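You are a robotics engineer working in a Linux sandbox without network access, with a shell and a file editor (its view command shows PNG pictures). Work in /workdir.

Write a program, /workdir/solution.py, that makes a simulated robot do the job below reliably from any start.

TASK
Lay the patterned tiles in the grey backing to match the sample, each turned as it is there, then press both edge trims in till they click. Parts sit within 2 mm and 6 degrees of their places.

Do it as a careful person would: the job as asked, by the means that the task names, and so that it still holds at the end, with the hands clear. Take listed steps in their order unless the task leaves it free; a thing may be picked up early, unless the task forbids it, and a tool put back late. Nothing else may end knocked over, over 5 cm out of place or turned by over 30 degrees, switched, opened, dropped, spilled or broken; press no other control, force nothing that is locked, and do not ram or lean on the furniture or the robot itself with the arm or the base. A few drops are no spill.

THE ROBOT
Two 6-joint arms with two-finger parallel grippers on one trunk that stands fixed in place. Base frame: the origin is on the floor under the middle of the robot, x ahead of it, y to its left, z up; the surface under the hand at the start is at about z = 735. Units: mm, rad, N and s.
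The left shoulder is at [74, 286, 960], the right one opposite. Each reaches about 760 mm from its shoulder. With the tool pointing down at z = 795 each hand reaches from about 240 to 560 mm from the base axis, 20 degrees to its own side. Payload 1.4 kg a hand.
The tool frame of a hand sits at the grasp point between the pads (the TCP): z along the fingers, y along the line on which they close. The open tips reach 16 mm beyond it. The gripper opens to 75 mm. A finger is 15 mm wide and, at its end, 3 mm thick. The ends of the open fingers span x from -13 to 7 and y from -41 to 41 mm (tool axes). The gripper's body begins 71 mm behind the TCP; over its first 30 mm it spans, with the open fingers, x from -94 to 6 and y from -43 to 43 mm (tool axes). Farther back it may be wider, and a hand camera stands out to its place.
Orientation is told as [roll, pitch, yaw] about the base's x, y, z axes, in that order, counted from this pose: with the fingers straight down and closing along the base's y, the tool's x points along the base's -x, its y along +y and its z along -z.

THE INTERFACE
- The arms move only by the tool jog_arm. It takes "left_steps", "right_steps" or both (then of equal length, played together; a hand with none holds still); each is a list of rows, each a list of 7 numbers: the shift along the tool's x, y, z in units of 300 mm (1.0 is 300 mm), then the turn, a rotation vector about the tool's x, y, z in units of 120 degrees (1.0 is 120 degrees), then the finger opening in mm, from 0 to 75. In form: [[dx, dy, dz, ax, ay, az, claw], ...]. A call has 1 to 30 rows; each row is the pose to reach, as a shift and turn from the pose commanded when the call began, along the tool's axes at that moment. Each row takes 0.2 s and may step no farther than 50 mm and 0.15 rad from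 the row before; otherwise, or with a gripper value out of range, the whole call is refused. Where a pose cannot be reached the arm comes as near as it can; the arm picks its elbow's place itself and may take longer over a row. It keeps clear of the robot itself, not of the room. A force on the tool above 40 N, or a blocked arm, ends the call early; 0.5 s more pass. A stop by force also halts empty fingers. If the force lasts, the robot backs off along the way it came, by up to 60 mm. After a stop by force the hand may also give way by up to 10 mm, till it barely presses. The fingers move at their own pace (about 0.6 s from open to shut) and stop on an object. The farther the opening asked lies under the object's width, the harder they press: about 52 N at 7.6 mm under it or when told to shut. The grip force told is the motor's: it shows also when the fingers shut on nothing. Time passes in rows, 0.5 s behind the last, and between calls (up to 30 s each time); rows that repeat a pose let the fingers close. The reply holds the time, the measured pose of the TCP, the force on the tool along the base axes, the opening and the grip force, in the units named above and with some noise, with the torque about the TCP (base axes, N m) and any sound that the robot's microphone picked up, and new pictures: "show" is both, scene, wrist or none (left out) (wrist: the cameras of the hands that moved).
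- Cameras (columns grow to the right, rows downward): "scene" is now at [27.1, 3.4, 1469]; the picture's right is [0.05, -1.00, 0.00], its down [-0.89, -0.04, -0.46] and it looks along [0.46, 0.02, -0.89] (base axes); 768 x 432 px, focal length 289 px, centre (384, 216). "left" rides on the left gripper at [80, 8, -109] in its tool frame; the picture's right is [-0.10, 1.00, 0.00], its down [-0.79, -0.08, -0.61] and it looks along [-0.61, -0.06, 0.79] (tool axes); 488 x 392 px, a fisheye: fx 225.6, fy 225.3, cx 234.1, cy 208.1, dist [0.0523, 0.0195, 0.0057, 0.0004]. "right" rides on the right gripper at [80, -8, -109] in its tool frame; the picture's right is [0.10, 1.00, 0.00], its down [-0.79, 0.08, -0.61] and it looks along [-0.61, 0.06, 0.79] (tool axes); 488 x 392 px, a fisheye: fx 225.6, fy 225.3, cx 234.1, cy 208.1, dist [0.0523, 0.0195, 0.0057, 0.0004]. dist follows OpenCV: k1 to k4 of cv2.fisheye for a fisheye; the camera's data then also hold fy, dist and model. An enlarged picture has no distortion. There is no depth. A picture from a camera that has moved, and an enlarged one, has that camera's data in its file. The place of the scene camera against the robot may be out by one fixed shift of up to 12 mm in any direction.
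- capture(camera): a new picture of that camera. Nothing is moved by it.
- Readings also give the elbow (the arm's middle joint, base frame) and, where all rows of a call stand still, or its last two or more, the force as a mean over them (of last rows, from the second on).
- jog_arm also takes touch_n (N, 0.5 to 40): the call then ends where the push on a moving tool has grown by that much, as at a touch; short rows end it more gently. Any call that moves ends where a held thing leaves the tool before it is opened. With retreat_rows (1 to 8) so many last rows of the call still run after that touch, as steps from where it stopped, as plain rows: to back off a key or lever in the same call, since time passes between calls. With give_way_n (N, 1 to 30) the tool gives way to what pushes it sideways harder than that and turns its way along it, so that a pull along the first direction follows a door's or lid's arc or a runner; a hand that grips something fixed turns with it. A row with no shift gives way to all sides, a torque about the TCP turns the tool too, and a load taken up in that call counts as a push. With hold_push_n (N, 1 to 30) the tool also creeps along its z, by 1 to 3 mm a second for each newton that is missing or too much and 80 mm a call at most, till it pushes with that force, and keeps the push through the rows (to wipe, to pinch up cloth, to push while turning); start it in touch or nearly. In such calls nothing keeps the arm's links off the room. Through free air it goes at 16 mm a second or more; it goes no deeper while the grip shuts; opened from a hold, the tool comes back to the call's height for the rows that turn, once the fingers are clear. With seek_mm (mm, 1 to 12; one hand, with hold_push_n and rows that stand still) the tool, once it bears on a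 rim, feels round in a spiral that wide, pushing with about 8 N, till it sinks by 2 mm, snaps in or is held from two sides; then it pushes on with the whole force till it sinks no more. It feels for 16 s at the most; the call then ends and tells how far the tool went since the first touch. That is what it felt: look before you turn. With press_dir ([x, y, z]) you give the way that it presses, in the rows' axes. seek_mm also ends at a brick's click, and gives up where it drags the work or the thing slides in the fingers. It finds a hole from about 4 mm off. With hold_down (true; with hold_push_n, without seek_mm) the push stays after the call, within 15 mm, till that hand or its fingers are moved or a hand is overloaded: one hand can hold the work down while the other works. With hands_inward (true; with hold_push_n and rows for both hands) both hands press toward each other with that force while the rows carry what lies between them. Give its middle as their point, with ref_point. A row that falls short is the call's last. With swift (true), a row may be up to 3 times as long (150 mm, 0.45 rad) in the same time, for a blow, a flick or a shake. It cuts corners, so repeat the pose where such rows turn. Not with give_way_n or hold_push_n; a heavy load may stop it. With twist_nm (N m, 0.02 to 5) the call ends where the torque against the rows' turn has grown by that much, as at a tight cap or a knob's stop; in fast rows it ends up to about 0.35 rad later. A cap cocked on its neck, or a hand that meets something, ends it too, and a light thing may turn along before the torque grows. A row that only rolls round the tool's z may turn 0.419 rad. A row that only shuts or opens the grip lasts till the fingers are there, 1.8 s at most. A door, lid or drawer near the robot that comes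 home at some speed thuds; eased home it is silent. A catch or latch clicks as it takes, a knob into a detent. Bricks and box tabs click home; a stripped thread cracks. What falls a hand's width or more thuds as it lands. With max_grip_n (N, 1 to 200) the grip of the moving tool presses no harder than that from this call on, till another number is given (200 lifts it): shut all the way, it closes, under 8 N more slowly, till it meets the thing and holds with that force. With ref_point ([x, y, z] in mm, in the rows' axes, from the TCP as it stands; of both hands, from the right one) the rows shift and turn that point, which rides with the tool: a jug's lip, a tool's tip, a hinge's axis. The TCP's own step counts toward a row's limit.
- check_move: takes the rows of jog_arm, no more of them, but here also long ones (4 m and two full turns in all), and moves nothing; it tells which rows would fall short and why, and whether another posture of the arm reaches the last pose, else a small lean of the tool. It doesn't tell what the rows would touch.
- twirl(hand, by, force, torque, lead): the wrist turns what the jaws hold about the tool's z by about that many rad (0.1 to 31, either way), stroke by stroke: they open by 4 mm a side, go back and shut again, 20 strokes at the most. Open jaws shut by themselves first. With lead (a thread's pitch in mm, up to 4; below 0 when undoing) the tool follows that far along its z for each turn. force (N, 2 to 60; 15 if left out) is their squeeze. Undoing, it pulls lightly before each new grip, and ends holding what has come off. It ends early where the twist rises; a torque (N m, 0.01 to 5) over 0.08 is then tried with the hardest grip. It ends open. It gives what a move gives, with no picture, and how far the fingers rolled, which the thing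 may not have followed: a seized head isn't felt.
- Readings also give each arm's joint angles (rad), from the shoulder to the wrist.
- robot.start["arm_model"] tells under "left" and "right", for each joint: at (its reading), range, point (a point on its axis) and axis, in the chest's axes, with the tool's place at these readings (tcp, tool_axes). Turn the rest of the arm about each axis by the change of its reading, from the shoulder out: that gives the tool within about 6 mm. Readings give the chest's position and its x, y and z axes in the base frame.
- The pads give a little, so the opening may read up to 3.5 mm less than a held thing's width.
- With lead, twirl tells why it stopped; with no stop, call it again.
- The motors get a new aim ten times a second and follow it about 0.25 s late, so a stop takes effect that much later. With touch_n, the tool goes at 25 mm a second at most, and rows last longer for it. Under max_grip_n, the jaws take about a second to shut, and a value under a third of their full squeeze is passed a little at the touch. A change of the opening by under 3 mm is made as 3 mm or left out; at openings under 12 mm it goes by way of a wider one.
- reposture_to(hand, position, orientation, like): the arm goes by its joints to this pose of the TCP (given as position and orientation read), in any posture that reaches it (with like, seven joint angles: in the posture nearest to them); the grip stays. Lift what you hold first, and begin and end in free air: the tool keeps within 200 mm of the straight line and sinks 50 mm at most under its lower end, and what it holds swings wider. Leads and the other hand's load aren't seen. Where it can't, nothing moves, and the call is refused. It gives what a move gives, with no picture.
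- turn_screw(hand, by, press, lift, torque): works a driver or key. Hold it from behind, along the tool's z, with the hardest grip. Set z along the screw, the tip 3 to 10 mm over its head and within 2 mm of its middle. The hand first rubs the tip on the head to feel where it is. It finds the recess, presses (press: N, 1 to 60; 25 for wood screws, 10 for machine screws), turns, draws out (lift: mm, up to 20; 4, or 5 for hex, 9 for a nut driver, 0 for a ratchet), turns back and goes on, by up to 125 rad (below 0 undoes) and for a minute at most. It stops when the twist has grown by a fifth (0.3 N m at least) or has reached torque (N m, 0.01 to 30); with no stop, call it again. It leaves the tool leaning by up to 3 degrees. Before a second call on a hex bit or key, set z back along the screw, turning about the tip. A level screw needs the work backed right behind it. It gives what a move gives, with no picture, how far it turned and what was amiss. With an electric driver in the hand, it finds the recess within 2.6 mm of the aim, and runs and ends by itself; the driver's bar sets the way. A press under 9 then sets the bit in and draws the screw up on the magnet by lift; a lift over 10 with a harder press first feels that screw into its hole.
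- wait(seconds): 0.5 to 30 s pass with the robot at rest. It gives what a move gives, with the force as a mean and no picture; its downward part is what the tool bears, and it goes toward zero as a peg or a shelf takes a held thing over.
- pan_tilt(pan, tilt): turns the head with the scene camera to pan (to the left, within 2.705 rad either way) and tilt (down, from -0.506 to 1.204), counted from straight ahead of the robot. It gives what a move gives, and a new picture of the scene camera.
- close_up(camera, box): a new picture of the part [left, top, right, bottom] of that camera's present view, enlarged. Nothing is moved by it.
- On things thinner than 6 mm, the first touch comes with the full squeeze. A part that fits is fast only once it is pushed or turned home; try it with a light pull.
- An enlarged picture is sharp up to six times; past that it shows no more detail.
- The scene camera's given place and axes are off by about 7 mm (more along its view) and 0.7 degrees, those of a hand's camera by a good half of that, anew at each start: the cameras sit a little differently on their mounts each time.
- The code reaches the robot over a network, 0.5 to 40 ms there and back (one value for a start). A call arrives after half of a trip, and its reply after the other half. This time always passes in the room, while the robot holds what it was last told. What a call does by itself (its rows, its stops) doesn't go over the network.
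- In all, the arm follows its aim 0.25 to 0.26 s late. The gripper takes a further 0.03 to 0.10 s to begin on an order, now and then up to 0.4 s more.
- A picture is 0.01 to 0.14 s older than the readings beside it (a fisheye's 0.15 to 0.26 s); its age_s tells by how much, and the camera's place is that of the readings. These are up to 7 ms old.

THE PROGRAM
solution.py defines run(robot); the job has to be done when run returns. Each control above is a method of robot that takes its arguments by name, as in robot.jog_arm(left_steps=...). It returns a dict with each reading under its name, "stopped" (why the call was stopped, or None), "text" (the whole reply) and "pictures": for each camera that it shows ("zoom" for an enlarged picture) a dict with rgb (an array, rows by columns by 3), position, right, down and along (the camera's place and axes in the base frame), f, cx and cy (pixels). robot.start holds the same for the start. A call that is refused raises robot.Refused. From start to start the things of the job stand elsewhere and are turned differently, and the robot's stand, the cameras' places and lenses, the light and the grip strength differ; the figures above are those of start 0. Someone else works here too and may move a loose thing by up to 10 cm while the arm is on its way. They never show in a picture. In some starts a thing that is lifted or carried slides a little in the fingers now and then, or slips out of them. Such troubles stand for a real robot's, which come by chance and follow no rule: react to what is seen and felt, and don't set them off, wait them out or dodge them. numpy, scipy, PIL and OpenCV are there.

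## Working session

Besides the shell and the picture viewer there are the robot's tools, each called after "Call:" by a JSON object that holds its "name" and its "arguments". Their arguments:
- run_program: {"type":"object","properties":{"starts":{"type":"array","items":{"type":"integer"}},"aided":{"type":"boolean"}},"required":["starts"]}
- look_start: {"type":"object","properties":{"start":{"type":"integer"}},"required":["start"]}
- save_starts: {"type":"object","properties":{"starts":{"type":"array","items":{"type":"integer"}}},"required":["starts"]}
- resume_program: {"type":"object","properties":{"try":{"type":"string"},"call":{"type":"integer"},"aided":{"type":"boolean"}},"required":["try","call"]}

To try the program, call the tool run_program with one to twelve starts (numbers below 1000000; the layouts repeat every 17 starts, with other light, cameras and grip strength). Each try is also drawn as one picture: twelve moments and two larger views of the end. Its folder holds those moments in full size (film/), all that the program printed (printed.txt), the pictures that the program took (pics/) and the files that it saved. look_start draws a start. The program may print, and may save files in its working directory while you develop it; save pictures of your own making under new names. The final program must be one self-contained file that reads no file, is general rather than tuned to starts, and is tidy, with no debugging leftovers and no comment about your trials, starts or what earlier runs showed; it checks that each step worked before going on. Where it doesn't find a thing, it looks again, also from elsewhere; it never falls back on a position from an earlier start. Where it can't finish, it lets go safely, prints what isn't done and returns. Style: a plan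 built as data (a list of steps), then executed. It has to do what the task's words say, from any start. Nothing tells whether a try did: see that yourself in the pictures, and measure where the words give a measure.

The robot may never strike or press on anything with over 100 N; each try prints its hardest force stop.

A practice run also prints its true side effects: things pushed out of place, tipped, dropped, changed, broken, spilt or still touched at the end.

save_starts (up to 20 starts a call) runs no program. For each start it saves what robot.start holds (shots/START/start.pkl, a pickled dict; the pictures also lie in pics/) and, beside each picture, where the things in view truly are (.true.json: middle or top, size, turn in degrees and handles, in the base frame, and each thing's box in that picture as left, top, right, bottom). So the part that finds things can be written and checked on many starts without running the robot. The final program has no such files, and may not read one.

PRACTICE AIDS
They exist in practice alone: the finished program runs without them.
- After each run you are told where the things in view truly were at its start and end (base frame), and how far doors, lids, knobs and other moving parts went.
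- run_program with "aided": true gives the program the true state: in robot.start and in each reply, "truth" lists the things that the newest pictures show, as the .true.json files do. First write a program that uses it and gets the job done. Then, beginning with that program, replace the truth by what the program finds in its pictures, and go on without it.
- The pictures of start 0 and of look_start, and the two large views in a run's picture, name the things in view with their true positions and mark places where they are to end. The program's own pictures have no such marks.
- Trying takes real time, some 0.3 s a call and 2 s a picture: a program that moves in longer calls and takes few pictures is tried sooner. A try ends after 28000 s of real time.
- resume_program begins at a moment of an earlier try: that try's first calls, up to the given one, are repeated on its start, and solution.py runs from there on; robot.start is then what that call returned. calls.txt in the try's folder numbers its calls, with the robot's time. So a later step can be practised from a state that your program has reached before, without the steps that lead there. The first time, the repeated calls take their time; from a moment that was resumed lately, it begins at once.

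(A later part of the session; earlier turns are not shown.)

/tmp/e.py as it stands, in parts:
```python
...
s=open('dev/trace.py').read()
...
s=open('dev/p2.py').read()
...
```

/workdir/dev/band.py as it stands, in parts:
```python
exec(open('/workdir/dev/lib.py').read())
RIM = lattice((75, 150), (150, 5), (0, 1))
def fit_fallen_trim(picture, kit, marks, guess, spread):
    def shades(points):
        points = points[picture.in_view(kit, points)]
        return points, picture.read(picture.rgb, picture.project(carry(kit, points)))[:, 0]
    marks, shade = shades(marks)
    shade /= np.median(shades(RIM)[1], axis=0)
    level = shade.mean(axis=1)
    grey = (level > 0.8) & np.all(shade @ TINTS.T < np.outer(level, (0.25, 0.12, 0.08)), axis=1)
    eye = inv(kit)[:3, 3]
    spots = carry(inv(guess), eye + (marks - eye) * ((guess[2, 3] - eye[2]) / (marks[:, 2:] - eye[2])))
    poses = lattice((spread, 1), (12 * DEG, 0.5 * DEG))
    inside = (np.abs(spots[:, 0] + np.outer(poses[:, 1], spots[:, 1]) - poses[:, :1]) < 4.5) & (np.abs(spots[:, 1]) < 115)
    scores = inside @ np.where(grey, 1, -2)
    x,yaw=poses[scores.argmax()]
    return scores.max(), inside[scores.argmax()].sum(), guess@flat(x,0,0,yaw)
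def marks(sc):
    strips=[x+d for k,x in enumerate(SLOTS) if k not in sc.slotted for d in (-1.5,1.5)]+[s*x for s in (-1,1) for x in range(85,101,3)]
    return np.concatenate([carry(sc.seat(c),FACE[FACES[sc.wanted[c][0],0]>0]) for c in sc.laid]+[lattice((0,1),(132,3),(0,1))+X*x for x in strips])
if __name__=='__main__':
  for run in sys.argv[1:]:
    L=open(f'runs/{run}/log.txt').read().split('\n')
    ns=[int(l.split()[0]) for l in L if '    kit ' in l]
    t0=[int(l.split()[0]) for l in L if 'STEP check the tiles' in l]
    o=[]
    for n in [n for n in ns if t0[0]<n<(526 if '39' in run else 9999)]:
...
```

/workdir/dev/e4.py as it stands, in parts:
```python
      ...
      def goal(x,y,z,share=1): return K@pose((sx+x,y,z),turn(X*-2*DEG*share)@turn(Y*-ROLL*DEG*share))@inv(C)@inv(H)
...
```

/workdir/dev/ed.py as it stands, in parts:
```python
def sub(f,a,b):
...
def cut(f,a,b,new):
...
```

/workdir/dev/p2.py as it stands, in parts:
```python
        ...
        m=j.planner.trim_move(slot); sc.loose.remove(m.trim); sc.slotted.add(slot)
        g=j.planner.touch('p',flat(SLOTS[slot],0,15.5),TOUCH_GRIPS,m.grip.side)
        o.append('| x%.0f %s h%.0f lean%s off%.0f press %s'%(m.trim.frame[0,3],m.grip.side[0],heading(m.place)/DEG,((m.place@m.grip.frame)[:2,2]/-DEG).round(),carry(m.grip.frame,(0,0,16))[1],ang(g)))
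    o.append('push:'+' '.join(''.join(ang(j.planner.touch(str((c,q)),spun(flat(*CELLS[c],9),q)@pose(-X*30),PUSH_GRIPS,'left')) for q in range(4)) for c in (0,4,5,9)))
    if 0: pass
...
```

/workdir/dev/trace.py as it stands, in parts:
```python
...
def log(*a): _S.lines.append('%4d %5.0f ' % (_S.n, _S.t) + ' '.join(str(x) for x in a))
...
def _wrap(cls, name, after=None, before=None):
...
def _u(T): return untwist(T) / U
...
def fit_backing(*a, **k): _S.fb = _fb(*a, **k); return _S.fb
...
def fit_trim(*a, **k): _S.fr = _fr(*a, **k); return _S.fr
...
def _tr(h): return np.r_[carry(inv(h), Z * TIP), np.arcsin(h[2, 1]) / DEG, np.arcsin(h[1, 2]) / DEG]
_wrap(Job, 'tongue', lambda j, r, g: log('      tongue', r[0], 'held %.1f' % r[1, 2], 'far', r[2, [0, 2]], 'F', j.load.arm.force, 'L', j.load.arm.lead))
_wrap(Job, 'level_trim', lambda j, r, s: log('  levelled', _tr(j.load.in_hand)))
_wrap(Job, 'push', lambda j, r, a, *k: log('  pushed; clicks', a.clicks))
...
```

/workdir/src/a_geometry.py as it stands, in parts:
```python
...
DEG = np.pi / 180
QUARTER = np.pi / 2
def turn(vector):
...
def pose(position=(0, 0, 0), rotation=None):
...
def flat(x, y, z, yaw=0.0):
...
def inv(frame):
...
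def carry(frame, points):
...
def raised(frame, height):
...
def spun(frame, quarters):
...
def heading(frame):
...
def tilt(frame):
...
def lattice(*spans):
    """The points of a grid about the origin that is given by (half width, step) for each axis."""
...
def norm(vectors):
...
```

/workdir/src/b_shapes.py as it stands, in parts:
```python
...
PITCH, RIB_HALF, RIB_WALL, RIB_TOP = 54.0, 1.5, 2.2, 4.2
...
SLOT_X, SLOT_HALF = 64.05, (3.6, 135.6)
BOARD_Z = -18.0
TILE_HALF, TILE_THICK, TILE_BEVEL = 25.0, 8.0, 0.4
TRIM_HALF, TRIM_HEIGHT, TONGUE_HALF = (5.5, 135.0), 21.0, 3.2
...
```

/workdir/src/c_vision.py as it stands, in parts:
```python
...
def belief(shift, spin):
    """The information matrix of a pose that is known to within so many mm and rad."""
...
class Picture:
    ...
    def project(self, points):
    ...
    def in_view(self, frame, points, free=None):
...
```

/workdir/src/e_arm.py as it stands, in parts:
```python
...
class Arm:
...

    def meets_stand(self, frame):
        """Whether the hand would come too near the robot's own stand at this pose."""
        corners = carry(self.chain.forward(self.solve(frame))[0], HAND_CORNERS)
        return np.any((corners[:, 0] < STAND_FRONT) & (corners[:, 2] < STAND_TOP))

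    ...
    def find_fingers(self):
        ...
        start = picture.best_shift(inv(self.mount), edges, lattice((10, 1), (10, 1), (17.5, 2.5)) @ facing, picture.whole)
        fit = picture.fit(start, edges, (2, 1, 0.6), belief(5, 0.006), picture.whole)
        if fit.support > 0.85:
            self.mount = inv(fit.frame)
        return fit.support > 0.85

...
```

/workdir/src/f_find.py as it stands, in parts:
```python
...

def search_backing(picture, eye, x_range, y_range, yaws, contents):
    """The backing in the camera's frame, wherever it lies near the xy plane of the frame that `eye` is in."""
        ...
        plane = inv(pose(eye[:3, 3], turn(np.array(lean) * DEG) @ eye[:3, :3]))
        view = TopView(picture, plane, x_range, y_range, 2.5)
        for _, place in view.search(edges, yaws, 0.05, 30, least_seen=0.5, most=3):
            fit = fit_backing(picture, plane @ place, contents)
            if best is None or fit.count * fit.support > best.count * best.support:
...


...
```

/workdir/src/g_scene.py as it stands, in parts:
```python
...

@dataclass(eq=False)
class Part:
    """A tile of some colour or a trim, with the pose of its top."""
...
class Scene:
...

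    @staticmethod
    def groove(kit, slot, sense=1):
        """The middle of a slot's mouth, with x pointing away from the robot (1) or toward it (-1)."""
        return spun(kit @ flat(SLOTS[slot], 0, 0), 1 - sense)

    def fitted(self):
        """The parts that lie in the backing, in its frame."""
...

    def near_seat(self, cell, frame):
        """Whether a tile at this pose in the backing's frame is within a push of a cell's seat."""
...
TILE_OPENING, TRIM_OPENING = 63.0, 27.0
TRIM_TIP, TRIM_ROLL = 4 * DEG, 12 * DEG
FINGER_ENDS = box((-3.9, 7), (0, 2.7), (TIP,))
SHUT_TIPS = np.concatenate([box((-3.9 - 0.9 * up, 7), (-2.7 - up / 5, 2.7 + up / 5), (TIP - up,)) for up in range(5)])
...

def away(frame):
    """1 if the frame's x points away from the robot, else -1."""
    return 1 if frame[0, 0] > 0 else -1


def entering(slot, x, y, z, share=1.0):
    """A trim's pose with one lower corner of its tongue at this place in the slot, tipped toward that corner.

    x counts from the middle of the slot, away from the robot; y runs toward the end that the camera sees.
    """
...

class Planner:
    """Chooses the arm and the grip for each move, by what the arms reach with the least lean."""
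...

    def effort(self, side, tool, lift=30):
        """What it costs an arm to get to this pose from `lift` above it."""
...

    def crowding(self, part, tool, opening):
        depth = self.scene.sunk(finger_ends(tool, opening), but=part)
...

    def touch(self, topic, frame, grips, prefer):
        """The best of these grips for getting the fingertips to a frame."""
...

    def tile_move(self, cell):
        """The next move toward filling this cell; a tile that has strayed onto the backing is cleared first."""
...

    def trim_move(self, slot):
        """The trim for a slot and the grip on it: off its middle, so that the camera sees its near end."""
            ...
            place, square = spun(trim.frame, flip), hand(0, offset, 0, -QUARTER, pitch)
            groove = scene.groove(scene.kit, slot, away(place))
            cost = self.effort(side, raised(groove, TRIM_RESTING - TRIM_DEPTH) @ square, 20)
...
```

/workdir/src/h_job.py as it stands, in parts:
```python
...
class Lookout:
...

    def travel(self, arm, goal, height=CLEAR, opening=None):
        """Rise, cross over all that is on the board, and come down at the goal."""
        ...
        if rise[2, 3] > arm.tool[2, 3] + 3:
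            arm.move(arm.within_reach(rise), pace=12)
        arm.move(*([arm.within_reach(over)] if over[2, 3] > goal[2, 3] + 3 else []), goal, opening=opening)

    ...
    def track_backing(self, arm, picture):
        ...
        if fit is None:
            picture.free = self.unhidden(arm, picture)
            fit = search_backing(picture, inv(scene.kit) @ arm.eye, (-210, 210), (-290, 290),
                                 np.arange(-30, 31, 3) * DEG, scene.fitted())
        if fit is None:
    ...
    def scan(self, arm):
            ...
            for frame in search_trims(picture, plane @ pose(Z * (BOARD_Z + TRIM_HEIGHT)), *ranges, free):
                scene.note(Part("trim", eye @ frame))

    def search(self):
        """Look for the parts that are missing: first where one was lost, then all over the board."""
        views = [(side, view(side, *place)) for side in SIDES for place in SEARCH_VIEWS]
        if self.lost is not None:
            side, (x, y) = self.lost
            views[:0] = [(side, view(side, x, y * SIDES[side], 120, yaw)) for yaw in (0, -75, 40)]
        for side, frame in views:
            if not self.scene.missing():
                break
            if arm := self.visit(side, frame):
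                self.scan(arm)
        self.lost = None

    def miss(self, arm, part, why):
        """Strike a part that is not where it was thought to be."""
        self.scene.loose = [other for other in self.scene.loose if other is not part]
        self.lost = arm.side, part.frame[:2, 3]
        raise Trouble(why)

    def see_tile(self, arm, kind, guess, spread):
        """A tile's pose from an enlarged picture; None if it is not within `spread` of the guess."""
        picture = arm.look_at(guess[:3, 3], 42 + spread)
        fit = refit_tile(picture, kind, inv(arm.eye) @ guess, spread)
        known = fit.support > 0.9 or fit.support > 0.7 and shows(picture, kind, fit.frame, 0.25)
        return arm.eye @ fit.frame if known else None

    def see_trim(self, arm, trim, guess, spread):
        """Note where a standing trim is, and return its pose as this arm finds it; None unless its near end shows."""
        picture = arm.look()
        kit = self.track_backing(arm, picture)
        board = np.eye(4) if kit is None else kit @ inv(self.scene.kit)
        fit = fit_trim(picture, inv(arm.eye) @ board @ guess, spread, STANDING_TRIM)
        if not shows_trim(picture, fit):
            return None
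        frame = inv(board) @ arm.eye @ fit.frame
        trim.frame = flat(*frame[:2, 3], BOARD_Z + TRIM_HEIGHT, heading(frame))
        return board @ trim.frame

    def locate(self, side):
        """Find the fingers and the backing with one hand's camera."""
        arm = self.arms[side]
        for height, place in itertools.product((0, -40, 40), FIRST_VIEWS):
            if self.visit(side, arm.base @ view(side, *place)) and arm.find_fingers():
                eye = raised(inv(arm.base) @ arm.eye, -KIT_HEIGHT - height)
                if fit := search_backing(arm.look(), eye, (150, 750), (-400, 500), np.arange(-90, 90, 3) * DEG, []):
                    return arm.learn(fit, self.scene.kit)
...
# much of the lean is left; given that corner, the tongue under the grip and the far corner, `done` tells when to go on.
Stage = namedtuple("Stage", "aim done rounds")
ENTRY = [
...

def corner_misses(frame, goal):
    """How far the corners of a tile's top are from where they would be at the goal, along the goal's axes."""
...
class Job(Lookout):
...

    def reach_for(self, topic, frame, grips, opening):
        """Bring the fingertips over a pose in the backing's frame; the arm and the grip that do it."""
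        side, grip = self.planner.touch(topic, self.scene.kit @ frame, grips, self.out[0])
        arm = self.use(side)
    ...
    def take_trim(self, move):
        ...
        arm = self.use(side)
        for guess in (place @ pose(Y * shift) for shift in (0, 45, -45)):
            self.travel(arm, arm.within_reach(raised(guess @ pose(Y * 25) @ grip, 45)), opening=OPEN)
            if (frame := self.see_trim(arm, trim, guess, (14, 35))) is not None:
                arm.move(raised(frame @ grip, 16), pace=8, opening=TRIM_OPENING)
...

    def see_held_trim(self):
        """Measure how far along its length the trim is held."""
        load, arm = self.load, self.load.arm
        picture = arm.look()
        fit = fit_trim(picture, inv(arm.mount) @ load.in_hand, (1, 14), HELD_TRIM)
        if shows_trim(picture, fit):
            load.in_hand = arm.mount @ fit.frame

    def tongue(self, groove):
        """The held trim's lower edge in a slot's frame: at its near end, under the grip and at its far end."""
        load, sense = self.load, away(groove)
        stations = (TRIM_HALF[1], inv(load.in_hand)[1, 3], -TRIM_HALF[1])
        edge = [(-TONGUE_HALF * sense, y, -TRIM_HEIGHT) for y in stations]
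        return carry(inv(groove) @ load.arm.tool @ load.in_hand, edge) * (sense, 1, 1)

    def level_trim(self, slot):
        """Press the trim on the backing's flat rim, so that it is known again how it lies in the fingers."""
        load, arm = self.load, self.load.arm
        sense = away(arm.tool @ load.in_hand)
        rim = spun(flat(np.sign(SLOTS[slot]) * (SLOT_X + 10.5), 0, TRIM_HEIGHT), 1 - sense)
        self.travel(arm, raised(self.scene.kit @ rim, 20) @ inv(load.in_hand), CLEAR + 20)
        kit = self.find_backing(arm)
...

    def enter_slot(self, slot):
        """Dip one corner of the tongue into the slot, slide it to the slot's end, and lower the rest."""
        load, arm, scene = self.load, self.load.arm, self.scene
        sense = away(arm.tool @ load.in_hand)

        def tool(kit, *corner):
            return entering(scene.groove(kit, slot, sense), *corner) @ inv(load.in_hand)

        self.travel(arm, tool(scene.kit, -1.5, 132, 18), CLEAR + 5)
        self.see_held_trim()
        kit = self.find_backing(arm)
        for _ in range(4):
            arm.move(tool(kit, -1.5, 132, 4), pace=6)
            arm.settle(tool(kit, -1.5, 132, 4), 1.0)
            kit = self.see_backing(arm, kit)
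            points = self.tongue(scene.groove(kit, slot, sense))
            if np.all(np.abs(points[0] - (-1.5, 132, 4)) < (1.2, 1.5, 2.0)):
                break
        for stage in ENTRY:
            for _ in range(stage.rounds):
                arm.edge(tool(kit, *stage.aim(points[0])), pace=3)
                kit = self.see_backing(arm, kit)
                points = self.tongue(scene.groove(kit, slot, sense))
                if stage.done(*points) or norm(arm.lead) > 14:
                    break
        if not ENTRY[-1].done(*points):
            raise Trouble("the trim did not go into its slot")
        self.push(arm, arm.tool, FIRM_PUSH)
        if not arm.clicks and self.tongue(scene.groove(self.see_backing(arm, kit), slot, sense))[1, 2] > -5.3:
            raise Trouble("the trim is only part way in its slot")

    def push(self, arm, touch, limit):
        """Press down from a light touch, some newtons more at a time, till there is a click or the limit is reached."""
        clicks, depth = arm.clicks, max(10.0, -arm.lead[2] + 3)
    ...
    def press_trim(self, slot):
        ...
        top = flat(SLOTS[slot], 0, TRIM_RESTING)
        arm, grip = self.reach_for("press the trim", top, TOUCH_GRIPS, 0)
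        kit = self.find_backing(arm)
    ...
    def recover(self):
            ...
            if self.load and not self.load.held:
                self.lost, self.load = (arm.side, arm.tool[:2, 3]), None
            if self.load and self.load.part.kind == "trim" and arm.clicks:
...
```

View /tmp/m.png

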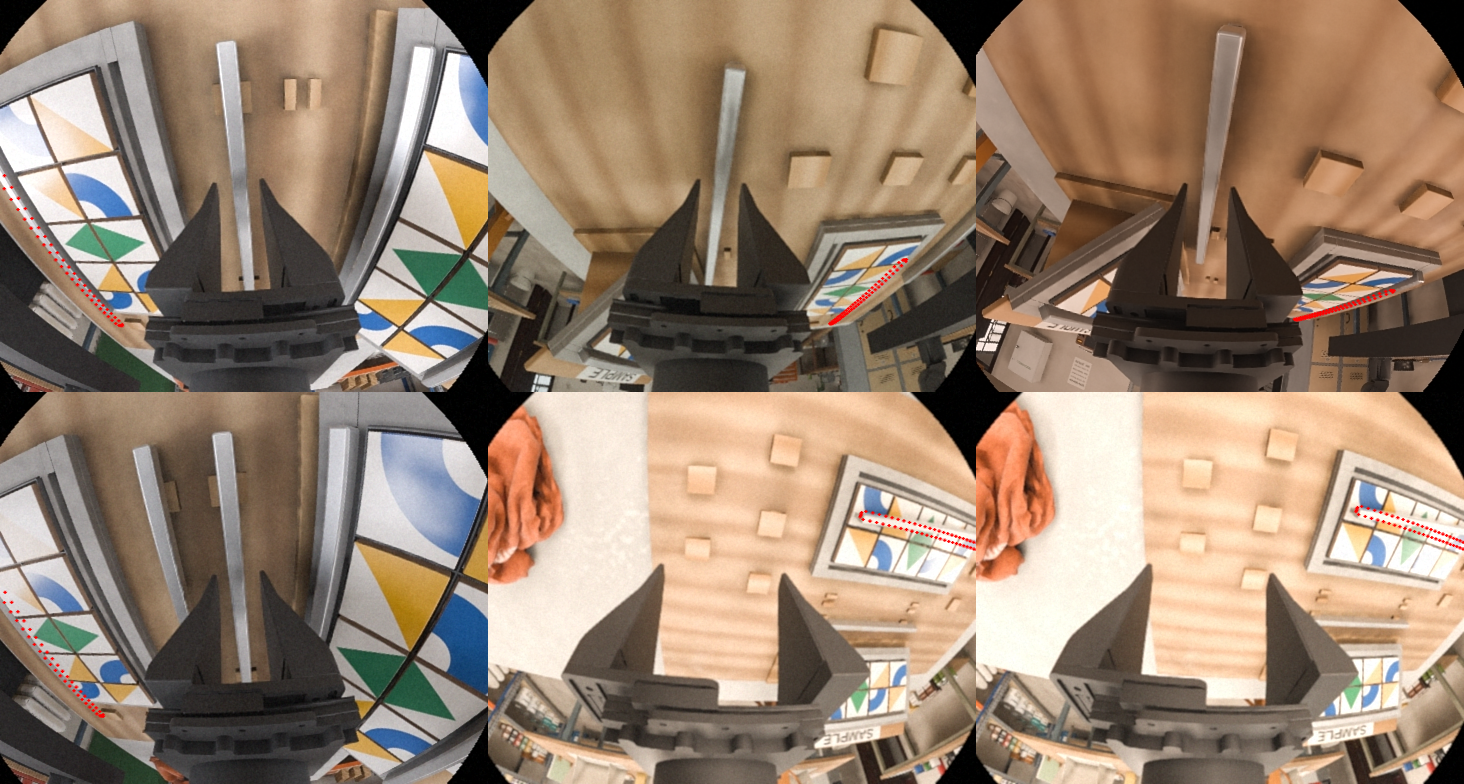

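```bash
cd /workdir; cat dev/ed.py; python3 - <<'E'
exec(open('dev/ed.py').read())
# A: fingers
sub('src/e_arm.py','''        fit = picture.fit(start, edges, (2, 1, 0.6), belief(5, 0.006), picture.whole)
        if fit.support > 0.85:
            self.mount = inv(fit.frame)
        return fit.support > 0.85''','''        fit = picture.fit(start, edges, (3, 2, 1, 0.6), belief(8, 0.02), picture.whole)
        if fit.support > 0.78:
            self.mount = inv(fit.frame)
        return fit.support > 0.78''')
# B: stand
sub('src/e_arm.py','''    def meets_stand(self, frame):
        """Whether the hand would come too near the robot's own stand at this pose."""
        corners = carry(self.chain.forward(self.solve(frame))[0], HAND_CORNERS)
        return np.any((corners[:, 0] < STAND_FRONT) & (corners[:, 2] < STAND_TOP))''','''    def intrusion(self, frame):
        """How far the hand would reach into the space that the robot keeps free before its stand."""
        corners = carry(self.chain.forward(self.solve(frame))[0], HAND_CORNERS)
        return (STAND_FRONT - corners[corners[:, 2] < STAND_TOP, 0]).max(initial=0.0)''')
cut('src/g_scene.py','def entering(','class Planner','''def entering(slot, lean, x, y, z, share=1.0):
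    """A trim's pose with one lower corner of its tongue at this place in the slot, tipped toward that corner.

    `lean` is 1 or -1 and picks the corner.  x counts from the middle of the slot, away from the corner's side;
    y runs toward the end that the camera sees.
    """
    tipped = turn(-X * TRIM_TIP * share) @ turn(-Y * TRIM_ROLL * share * lean)
    return slot @ pose((x * lean, y, z), tipped) @ pose((TONGUE_HALF * lean, -TRIM_HALF[1], TRIM_HEIGHT))


''')
cut('src/g_scene.py','    def effort(','    def crowding','''    def effort(self, side, tool, lifts=(30,)):
        """What it costs an arm to get to this pose, and to the same one raised by each of the lifts."""
        arm, room = self.arms[side], np.inf
        for lift in (0, *lifts):
            room = min(room, arm.room(raised(tool, lift)))
            if room < 0.05:
                return np.inf
        intrusion = arm.intrusion(raised(tool, min(0, *lifts)))
        if intrusion > 8 or self.scene.near_sample(carry(tool, HAND_POINTS)):
            return np.inf
        return 1.3 * (np.pi - tilt(tool)) ** 2 + 2 * max(0.0, 0.15 - room) + intrusion / 4

''')
cut('src/g_scene.py','    def touch(','    def tile_move','''    def touch(self, topic, frame, grips, lifts, prefer):
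        """The best of these grips for getting the fingertips to a frame."""
        costs = [self.effort(side, frame @ grip, lifts) + 0.1 * (side != prefer) for side, grip in grips]
        return grips[self.cheapest(topic, costs)]

''')
cut('src/g_scene.py','    def trim_move(',None,'''    def entry_costs(self, side, groove, grip):
        """The cost of tipping a held trim into its slot, for each way that it can lean."""
        return [self.effort(side, entering(groove, lean, 0, TRIM_HALF[1], 0) @ grip) for lean in TRIM_LEANS]

    def trim_lean(self, side, groove, grip):
        return TRIM_LEANS[self.cheapest("tip the trim into its slot", self.entry_costs(side, groove, grip))]

    def trim_move(self, slot):
        """The trim for a slot and the grip on it: off its middle, so that the camera sees its near end."""
        scene, moves, costs = self.scene, [], []
        trims = [part for part in scene.loose if part.kind == "trim"]
        if not trims:
            raise Trouble("no trim is to be found")
        for trim, side, flip, offset, pitch in itertools.product(trims, SIDES, (0, 2), (45, 65), LEANS[:4]):
            place, square = spun(trim.frame, flip), hand(0, offset, -TRIM_DEPTH, -QUARTER, pitch)
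            groove = scene.groove(scene.kit, slot, away(place))
            cost = self.effort(side, raised(groove, TRIM_RESTING) @ square, PRESSING)
            cost += min(self.entry_costs(side, groove, square)) + offset / 100 + norm((groove - place)[:2, 3]) / 200
            for roll in ROLLS if np.isfinite(cost) else ():
                grip = pose(-Z * (TRIM_DEPTH + 5 * abs(roll)), turn(-Y * roll * away(place))) @ raised(square, TRIM_DEPTH)
                effort = self.effort(side, place @ grip, (12,))
                if np.isfinite(effort):
                    moves.append(TrimMove(trim, place, Grip(side, grip)))
                    costs.append(cost + effort + 6 * abs(roll) + self.crowding(trim, place @ grip, TRIM_OPENING))
                    break
        return moves[self.cheapest("carry a trim", costs)]
''')
sub('src/g_scene.py','TRIM_TIP, TRIM_ROLL = 4 * DEG, 12 * DEG\n','TRIM_TIP, TRIM_ROLL, TRIM_LEANS = 4 * DEG, 12 * DEG, (1, -1)\n# How far over and under the place of a touch the aim has to go; the soft joints press only from far under it.\nTOUCHING, PRESSING = (20,), (20, -105)\n')
# E: fallen trims
sub('src/g_scene.py','''    def near_seat(''','''    def standing(self, frame):
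        """The pose of a trim that stands upright at this place: on the tiles, on the backing's rim or on the board."""
        on_tiles = abs(carry(inv(self.kit), frame[:3, 3])[0]) < PITCH + 2
        floor = TILE_THICK * on_tiles if self.on_backing(frame) else BOARD_Z
        return flat(*frame[:2, 3], floor + TRIM_HEIGHT, heading(frame))

    def marks(self):
        """Points in the backing's frame that do not look grey: on the patterns, in empty slots and beside them."""
        points = [carry(self.seat(cell), FACE[FACES[self.wanted[cell][0], 0] > 0]) for cell in self.laid]
        for slot in set(range(len(SLOTS))) - self.slotted:
            lines = SLOTS[slot] + np.sign(SLOTS[slot]) * np.r_[-1.5, 1.5, 21:37:3]
            points += [lattice((0, 1), (132, 3), (0, 1)) + X * x for x in lines]
        return np.concatenate(points)

    def near_seat(''')
sub('src/f_find.py','TINTS = ','RIM = lattice((75, 150), (150, 5), (0, 1))\nTINTS = ')
open('src/f_find.py','a').write('''

def fit_fallen_trim(picture, kit, marks, guess, spread):
    """The pose in the backing's frame of a trim that stands on it within `spread` of the guess, or None.

    The trim's top is the band in which the marks, seen from above, look as grey as the backing's rim.
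    """
    marks, rim = (points[picture.in_view(kit, points)] for points in (marks, RIM))
    if min(len(marks), len(rim)) < 20:
        return None
    shade, white = (picture.read(picture.rgb, picture.project(carry(kit, points)))[:, 0] for points in (marks, rim))
    shade /= np.median(white, axis=0) + 1
    level = shade.mean(axis=1)
    grey = (level > 0.8) & np.all(shade @ TINTS.T < np.outer(level, (0.25, 0.12, 0.08)), axis=1)
    eye = inv(kit)[:3, 3]
    x, y, _ = carry(inv(guess), eye + (marks - eye) * ((guess[2, 3] - eye[2]) / (marks[:, 2:] - eye[2]))).T
    bands = lattice((spread, 1), (12 * DEG, 0.5 * DEG))
    inside = (np.abs(x + np.outer(bands[:, 1], y) - bands[:, :1]) < 4.5) & (np.abs(y) < 115)
    scores = inside @ np.where(grey, 1, -2)
    best = scores.argmax()
    if scores[best] < max(15, 0.5 * inside[best].sum()):
        return None
    return guess @ flat(bands[best, 0], 0, 0, bands[best, 1])
''')
sub('src/f_find.py','def search_backing(picture, eye, x_range, y_range, yaws, contents):','def search_backing(picture, eye, x_range, y_range, yaws, contents=(), free=None):')
sub('src/f_find.py','TopView(picture, plane, x_range, y_range, 2.5)','TopView(picture, plane, x_range, y_range, 2.5, free)')
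sub('src/f_find.py','fit_backing(picture, plane @ place, contents)','fit_backing(picture, plane @ place, contents, free)')
f='src/h_job.py'
sub(f,'''            picture.free = self.unhidden(arm, picture)
            fit = search_backing(picture, inv(scene.kit) @ arm.eye, (-210, 210), (-290, 290),
                                 np.arange(-30, 31, 3) * DEG, scene.fitted())''','''            fit = search_backing(picture, inv(scene.kit) @ arm.eye, (-210, 210), (-290, 290),
                                 np.arange(-30, 31, 3) * DEG, scene.fitted(), self.unhidden(arm, picture))''')
sub(f,'np.arange(-90, 90, 3) * DEG, []):','np.arange(-90, 90, 3) * DEG):')
sub(f,'def travel(self, arm, goal, height=CLEAR, opening=None):','def travel(self, arm, goal, height=CLEAR, opening=None, pace=24):')
sub(f,'''            arm.move(arm.within_reach(rise), pace=12)
        arm.move(*([arm.within_reach(over)] if over[2, 3] > goal[2, 3] + 3 else []), goal, opening=opening)''','''            arm.move(arm.within_reach(rise), pace=min(12, pace))
        arm.move(*([arm.within_reach(over)] if over[2, 3] > goal[2, 3] + 3 else []), goal, pace=pace, opening=opening)''')
cut(f,'''                scene.note(Part("trim", eye @ frame))''','    def see_tile(','''                scene.note(Part("trim", eye @ frame))
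            if kit is not None and self.lost and abs((eye - self.lost.frame)[0, 3]) < 50:
                if (frame := self.spot_fallen_trim(picture, plane @ scene.kit, self.lost.frame, 40)) is not None:
                    scene.note(Part("trim", frame))

    def spot_fallen_trim(self, picture, kit, guess, spread):
        """Where a trim stands on the backing, which is at `kit` in the camera's frame; None if not near the guess."""
        scene = self.scene
        if not scene.on_backing(guess, spread):
            return None
        frame = fit_fallen_trim(picture, kit, scene.marks(), raised(inv(scene.kit) @ scene.standing(guess), 0), spread)
        return scene.standing(scene.kit @ frame) if frame is not None and scene.on_backing(scene.kit @ frame) else None

    def search(self):
        """Look for the parts that are missing: first where one was lost, then all over the board."""
        views = [(side, view(side, *place)) for side in SIDES for place in SEARCH_VIEWS]
        if self.lost:
            side, (x, y) = self.lost.side, self.lost.frame[:2, 3]
            views[:0] = [(side, view(side, x, y * SIDES[side], 120, yaw)) for yaw in (-75, 0, 40)]
        for side, frame in views:
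            if not self.scene.missing():
                self.lost = None
                break
            if arm := self.visit(side, frame):
                self.scan(arm)

    def miss(self, arm, part, why):
        """Strike a part that is not where it was thought to be."""
        self.scene.loose = [other for other in self.scene.loose if other is not part]
        self.lost = Loss(arm.side, part.frame)
        raise Trouble(why)

''')
sub(f,'raised(inv(scene.kit) @ scene.standing(guess), 0)','inv(scene.kit) @ scene.standing(guess)')
sub(f,'''@dataclass
class Load:''','''# The arm that missed or lost a part, and the pose that the part last had.
Loss = namedtuple("Loss", "side frame")


@dataclass
class Load:''')
cut(f,'    def see_trim(','    def locate(','''    def see_trim(self, arm, trim, guess, spread):
        """Note where a standing trim is, and return its pose as this arm finds it; None if it is not near the guess."""
        scene, picture = self.scene, arm.look()
        kit = self.track_backing(arm, picture)
        board = np.eye(4) if kit is None else kit @ inv(scene.kit)
        plane = inv(arm.eye) @ board
        if scene.on_backing(guess):
            frame = self.spot_fallen_trim(picture, plane @ scene.kit, guess, spread[0])
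        else:
            fit = fit_trim(picture, plane @ guess, spread, STANDING_TRIM)
            frame = scene.standing(inv(plane) @ fit.frame) if shows_trim(picture, fit) else None
        if frame is None:
            return None
        trim.frame = frame
        return board @ frame

''')
sub(f,'''    def reach_for(self, topic, frame, grips, opening):''','''    def reach_for(self, topic, frame, grips, opening, lifts=TOUCHING):''')
sub(f,'self.scene.kit @ frame, grips, self.out[0])','self.scene.kit @ frame, grips, lifts, self.out[0])')
sub(f,'top, TOUCH_GRIPS, 0)','top, TOUCH_GRIPS, 0, PRESSING)')
sub(f,'self.lost, self.load = (arm.side, arm.tool[:2, 3]), None','self.lost, self.load = Loss(arm.side, arm.tool @ self.load.in_hand), None')
# D
sub(f,'''        for guess in (place @ pose(Y * shift) for shift in (0, 45, -45)):
            self.travel(arm, arm.within_reach(raised(guess @ pose(Y * 25) @ grip, 45)), opening=OPEN)
            if (frame := self.see_trim(arm, trim, guess, (14, 35))) is not None:''','''        for shift in (25, 85, -55, 145):
            self.travel(arm, arm.within_reach(raised(place @ pose(Y * shift) @ grip, 45)), opening=OPEN)
            if (frame := self.see_trim(arm, trim, place, (14, 120))) is not None:''')
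# C
cut(f,'    def see_held_trim(','    def level_trim(','''    def see_held_trim(self):
        """Measure how far along its length the trim is held."""
        load, arm = self.load, self.load.arm
        picture, guess = arm.look(), inv(arm.mount) @ load.in_hand
        for spread in (14, 40):
            fit = fit_trim(picture, guess, (1, spread), HELD_TRIM)
            if shows_trim(picture, fit):
                load.in_hand = load.in_hand @ pose(Y * (inv(guess) @ fit.frame)[1, 3])
                return

    def tongue(self, groove, lean):
        """The held trim's lower edge in a slot's frame: at its near end, under the grip and at its far end."""
        load = self.load
        stations = (TRIM_HALF[1], inv(load.in_hand)[1, 3], -TRIM_HALF[1])
        edge = [(-TONGUE_HALF * lean, y, -TRIM_HEIGHT) for y in stations]
        return carry(inv(groove) @ load.arm.tool @ load.in_hand, edge) * (lean, 1, 1)

''')
sub(f,'raised(self.scene.kit @ rim, 20) @ inv(load.in_hand), CLEAR + 20)','raised(self.scene.kit @ rim, 20) @ inv(load.in_hand), CLEAR + 3, pace=9)')
cut(f,'    def enter_slot(','    def push(','''    def enter_slot(self, slot):
        """Dip one corner of the tongue into the slot, slide it to the slot's end, and lower the rest."""
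        load, arm, scene = self.load, self.load.arm, self.scene
        groove = scene.groove(np.eye(4), slot, away(arm.tool @ load.in_hand))
        lean = self.planner.trim_lean(arm.side, scene.kit @ groove, inv(load.in_hand))

        def tool(kit, *corner):
            return entering(kit @ groove, lean, *corner) @ inv(load.in_hand)

        self.travel(arm, tool(scene.kit, *OVER_SLOT + Z * 14), pace=9)
        self.see_held_trim()
        kit = self.find_backing(arm)
        for _ in range(4):
            arm.move(tool(kit, *OVER_SLOT), pace=6)
            arm.settle(tool(kit, *OVER_SLOT), 1.0)
            kit = self.see_backing(arm, kit)
            points = self.tongue(kit @ groove, lean)
            if np.all(np.abs(points[0] - OVER_SLOT) < (1.2, 1.5, 2.0)):
                break
        for _ in range(16):
            stages = [stage for stage in ENTRY if not stage.done(*points)]
            if ENTRY[-1] not in stages or norm(arm.lead) > 20:
                break
            arm.edge(tool(kit, *stages[0].aim(points[0])), pace=3)
            kit = self.see_backing(arm, kit)
            points = self.tongue(kit @ groove, lean)
        if not ENTRY[-1].done(*points):
            raise Trouble("the trim did not go into its slot")
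        self.push(arm, arm.tool, FIRM_PUSH)
        if not arm.clicks and self.tongue(self.see_backing(arm, kit) @ groove, lean)[1, 2] > -5.3:
            raise Trouble("the trim is only part way in its slot")

''')
cut(f,'Stage = namedtuple','def corner_misses','''Stage = namedtuple("Stage", "aim done")
OVER_SLOT = np.array([-1.5, 132.0, 4.0])
ENTRY = [
    Stage(lambda near: (-3.4 if near[2] < 1.5 else -2.0, 132.5, max(near[2] - 3.5, -4.5), 1.0),
          lambda near, held, far: near[2] < -2.8),
    Stage(lambda near: (-3.2, 137.5, -4.5, 0.55), lambda near, held, far: near[1] > 133.8),
    Stage(lambda near: (-3.2, 137.0, -6.0, 0.25), lambda near, held, far: far[2] < 2.5),
    Stage(lambda near: (-3.2, 136.5, -8.5, 0.0), lambda near, held, far: held[2] < -3.5 and far[2] < -2.5),
]


''')
sub('src/g_scene.py','''    @staticmethod
    def groove(kit, slot, sense=1):
        """The middle of a slot's mouth, with x pointing away from the robot (1) or toward it (-1)."""
        return spun(kit @ flat(SLOTS[slot], 0, 0), 1 - sense)

''','')
sub('src/g_scene.py','''def away(frame):
    """1 if the frame's x points away from the robot, else -1."""
    return 1 if frame[0, 0] > 0 else -1
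''','''def away(frame):
    """1 if the frame's x points away from the robot, else -1."""
    return 1 if frame[0, 0] > 0 else -1


def mouth(slot, trim):
    """The middle of a slot's mouth in the backing's frame, facing the same way as a trim at this pose."""
    return spun(flat(SLOTS[slot], 0, 0), 1 - away(trim))
''')
sub('src/g_scene.py','groove = scene.groove(scene.kit, slot, away(place))','groove = scene.kit @ mouth(slot, place)')
sub(f,'groove = scene.groove(np.eye(4), slot, away(arm.tool @ load.in_hand))','groove = mouth(slot, arm.tool @ load.in_hand)')
sub(f,'''        sense = away(arm.tool @ load.in_hand)
        rim = spun(flat(np.sign(SLOTS[slot]) * (SLOT_X + 10.5), 0, TRIM_HEIGHT), 1 - sense)
''','''        rim = pose((np.sign(SLOTS[slot]) * 10.5, 0, TRIM_HEIGHT)) @ mouth(slot, arm.tool @ load.in_hand)
''')
sub('dev/trace.py',"lambda j, r, g: log('      tongue',","lambda j, r, g, l: log('      tongue', l * away(g),")
sub('dev/trace.py',"_wrap(Job, 'level_trim'","_wrap(Job, 'spot_fallen_trim', lambda j, r, p, k, g, s: log('    fallen', _u(g)[[0, 1, 2, 5]], None if r is None else _u(r)[[0, 1, 2, 5]]))\n_wrap(Job, 'level_trim'")
sub('dev/p2.py',"TOUCH_GRIPS,m.grip.side)","TOUCH_GRIPS,PRESSING,m.grip.side)")
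sub('dev/p2.py',"PUSH_GRIPS,'left')","PUSH_GRIPS,TOUCHING,'left')")
E
dev/build.sh dev/trace.py; python3 dev/p2.py | grep -v "^   " | sed -e 's/ 0:.* | x/ | x/' -e 's/push:.*//' ; python3 dev/p2.py | grep -v "^   " | sed -e 's/^\([0-9]*\) [^|]*|/\1 |/' -e 's/push:.*//'
```

```text
def sub(f,a,b):
    f='/workdir/src/'+f; s=open(f).read(); assert s.count(a)==1,(f,a,s.count(a)); open(f,'w').write(s.replace(a,b))
def cut(f,a,b,new):
    f='/workdir/src/'+f; s=open(f).read(); assert s.count(a)==1,(f,a,s.count(a)); i=s.index(a); j=s.index(b,i+1) if b else len(s); open(f,'w').write(s[:i]+new+s[j:])
1832 solution.py
0 [415.  25.] 4.2 0.7 | x176 r h178 lean[-10. -19.] off59 press r20 
1 [365.  75.] 5.4 0.7 | x-142 l h-4 lean[ 8. -1.] off44 press l0 
2 [415. 125.] 5.0 0.6 | x133 l h-4 lean[-3. 10.] off38 press l0 
3 [465. 125.] 8.5 0.7 | x194 l h1 lean[-21.  19.] off39 press l0 
4 [415.  25.] 8.6 0.6 | x193 r h178 lean[ -8. -19.] off39 press r20 
5 [465.  25.] 7.9 0.6 | x175 l h0 lean[-20.  20.] off59 press l10 
6 [465. 125.] 8.5 0.7 | x175 l h0 lean[-19.  10.] off38 press l0 
7 [415. -25.] 8.2 0.7 | x175 r h180 lean[ -9. -20.] off59 press r20 
8 [365.  25.] 8.6 0.6 | x175 l h0 lean[-2. 20.] off39 press l0 
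9 [365. 125.] 8.3 0.6 | x175 l h0 lean[-0. -0.] off44 press l0 
10 [315. 125.] 8.4 0.6 | x175 l h0 lean[-0. -0.] off44 press l0 
0 | x-145 l h16 lean[-0. -0.] off44 press l0 | x176 r h178 lean[-10. -19.] off59 press r20 
1 | x189 r h169 lean[ -2. -10.] off38 press r0 | x-142 l h-4 lean[ 8. -1.] off44 press l0 
2 | x-163 l h-1 lean[-0. -0.] off44 press l0 | x133 l h-4 lean[-3. 10.] off38 press l0 
3 | x130 l h0 lean[-10.  10.] off38 press l0 | x194 l h1 lean[-21.  19.] off39 press l0 
4 | x130 l h0 lean[-2. 20.] off39 press l0 | x193 r h178 lean[ -8. -19.] off39 press r20 
5 | x130 l h0 lean[-11.  20.] off59 press l0 | x175 l h0 lean[-20.  20.] off59 press l10 
6 | x130 l h0 lean[-10.  10.] off38 press l0 | x175 l h0 lean[-19.  10.] off38 press l0 
7 | x130 r h180 lean[ -2. -20.] off39 press r0 | x175 r h180 lean[ -9. -20.] off59 press r20 
8 | x130 l h0 lean[-0. 10.] off38 press l0 | x175 l h0 lean[-2. 20.] off39 press l0 
9 | x130 l h0 lean[-0. -0.] off44 press l0 | x175 l h0 lean[-0. -0.] off44 press l0 
10 | x130 l h0 lean[-0. -0.] off44 press l0 | x175 l h0 lean[-0. -0.] off44 press l0 Traceback (most recent call last):
  File "<stdin>", line 3, in <module>
  File "<string>", line 2, in sub
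FileNotFoundError: [Errno 2] No such file or directory: '/workdir/src/src/e_arm.py'
```

```bash
cd /workdir; cat > dev/ed.py <<'E'
import os
def _p(f): return '/workdir/'+f if '/' in f else '/workdir/src/'+f
def sub(f,a,b):
    f=_p(f); s=open(f).read(); assert s.count(a)==1,(f,a,s.count(a)); open(f,'w').write(s.replace(a,b))
def cut(f,a,b,new):
    f=_p(f); s=open(f).read(); assert s.count(a)==1,(f,a,s.count(a)); i=s.index(a); j=s.index(b,i+1) if b else len(s); open(f,'w').write(s[:i]+new+s[j:])
E
d=$(ls -td /tmp/bash_jobs.$UID/*/ | sed -n 2p); ls -la $d; grep -l "def intrusion" -r /tmp/bash_jobs.$UID/ 2>/dev/null | head
```

```text
total 128
drwxr-xr-x  9 agent agent  4096 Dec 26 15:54 .
drwxr-xr-x 22 root  root   4096 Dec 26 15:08 ..
drwxr-xr-x  2 agent agent  4096 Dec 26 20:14 __pycache__
drwxr-xr-x  2 agent agent  4096 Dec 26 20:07 dev
drwxr-xr-x  2 agent agent  4096 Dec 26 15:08 pics
drwxr-xr-x 50 agent agent  4096 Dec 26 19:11 runs
drwxr-xr-x 19 agent agent  4096 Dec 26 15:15 shots
-rw-r--r--  1 agent agent 92085 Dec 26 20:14 solution.py
drwxr-xr-x  2 agent agent  4096 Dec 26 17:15 src
drwxr-xr-x  3 agent agent  4096 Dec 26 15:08 start0
```

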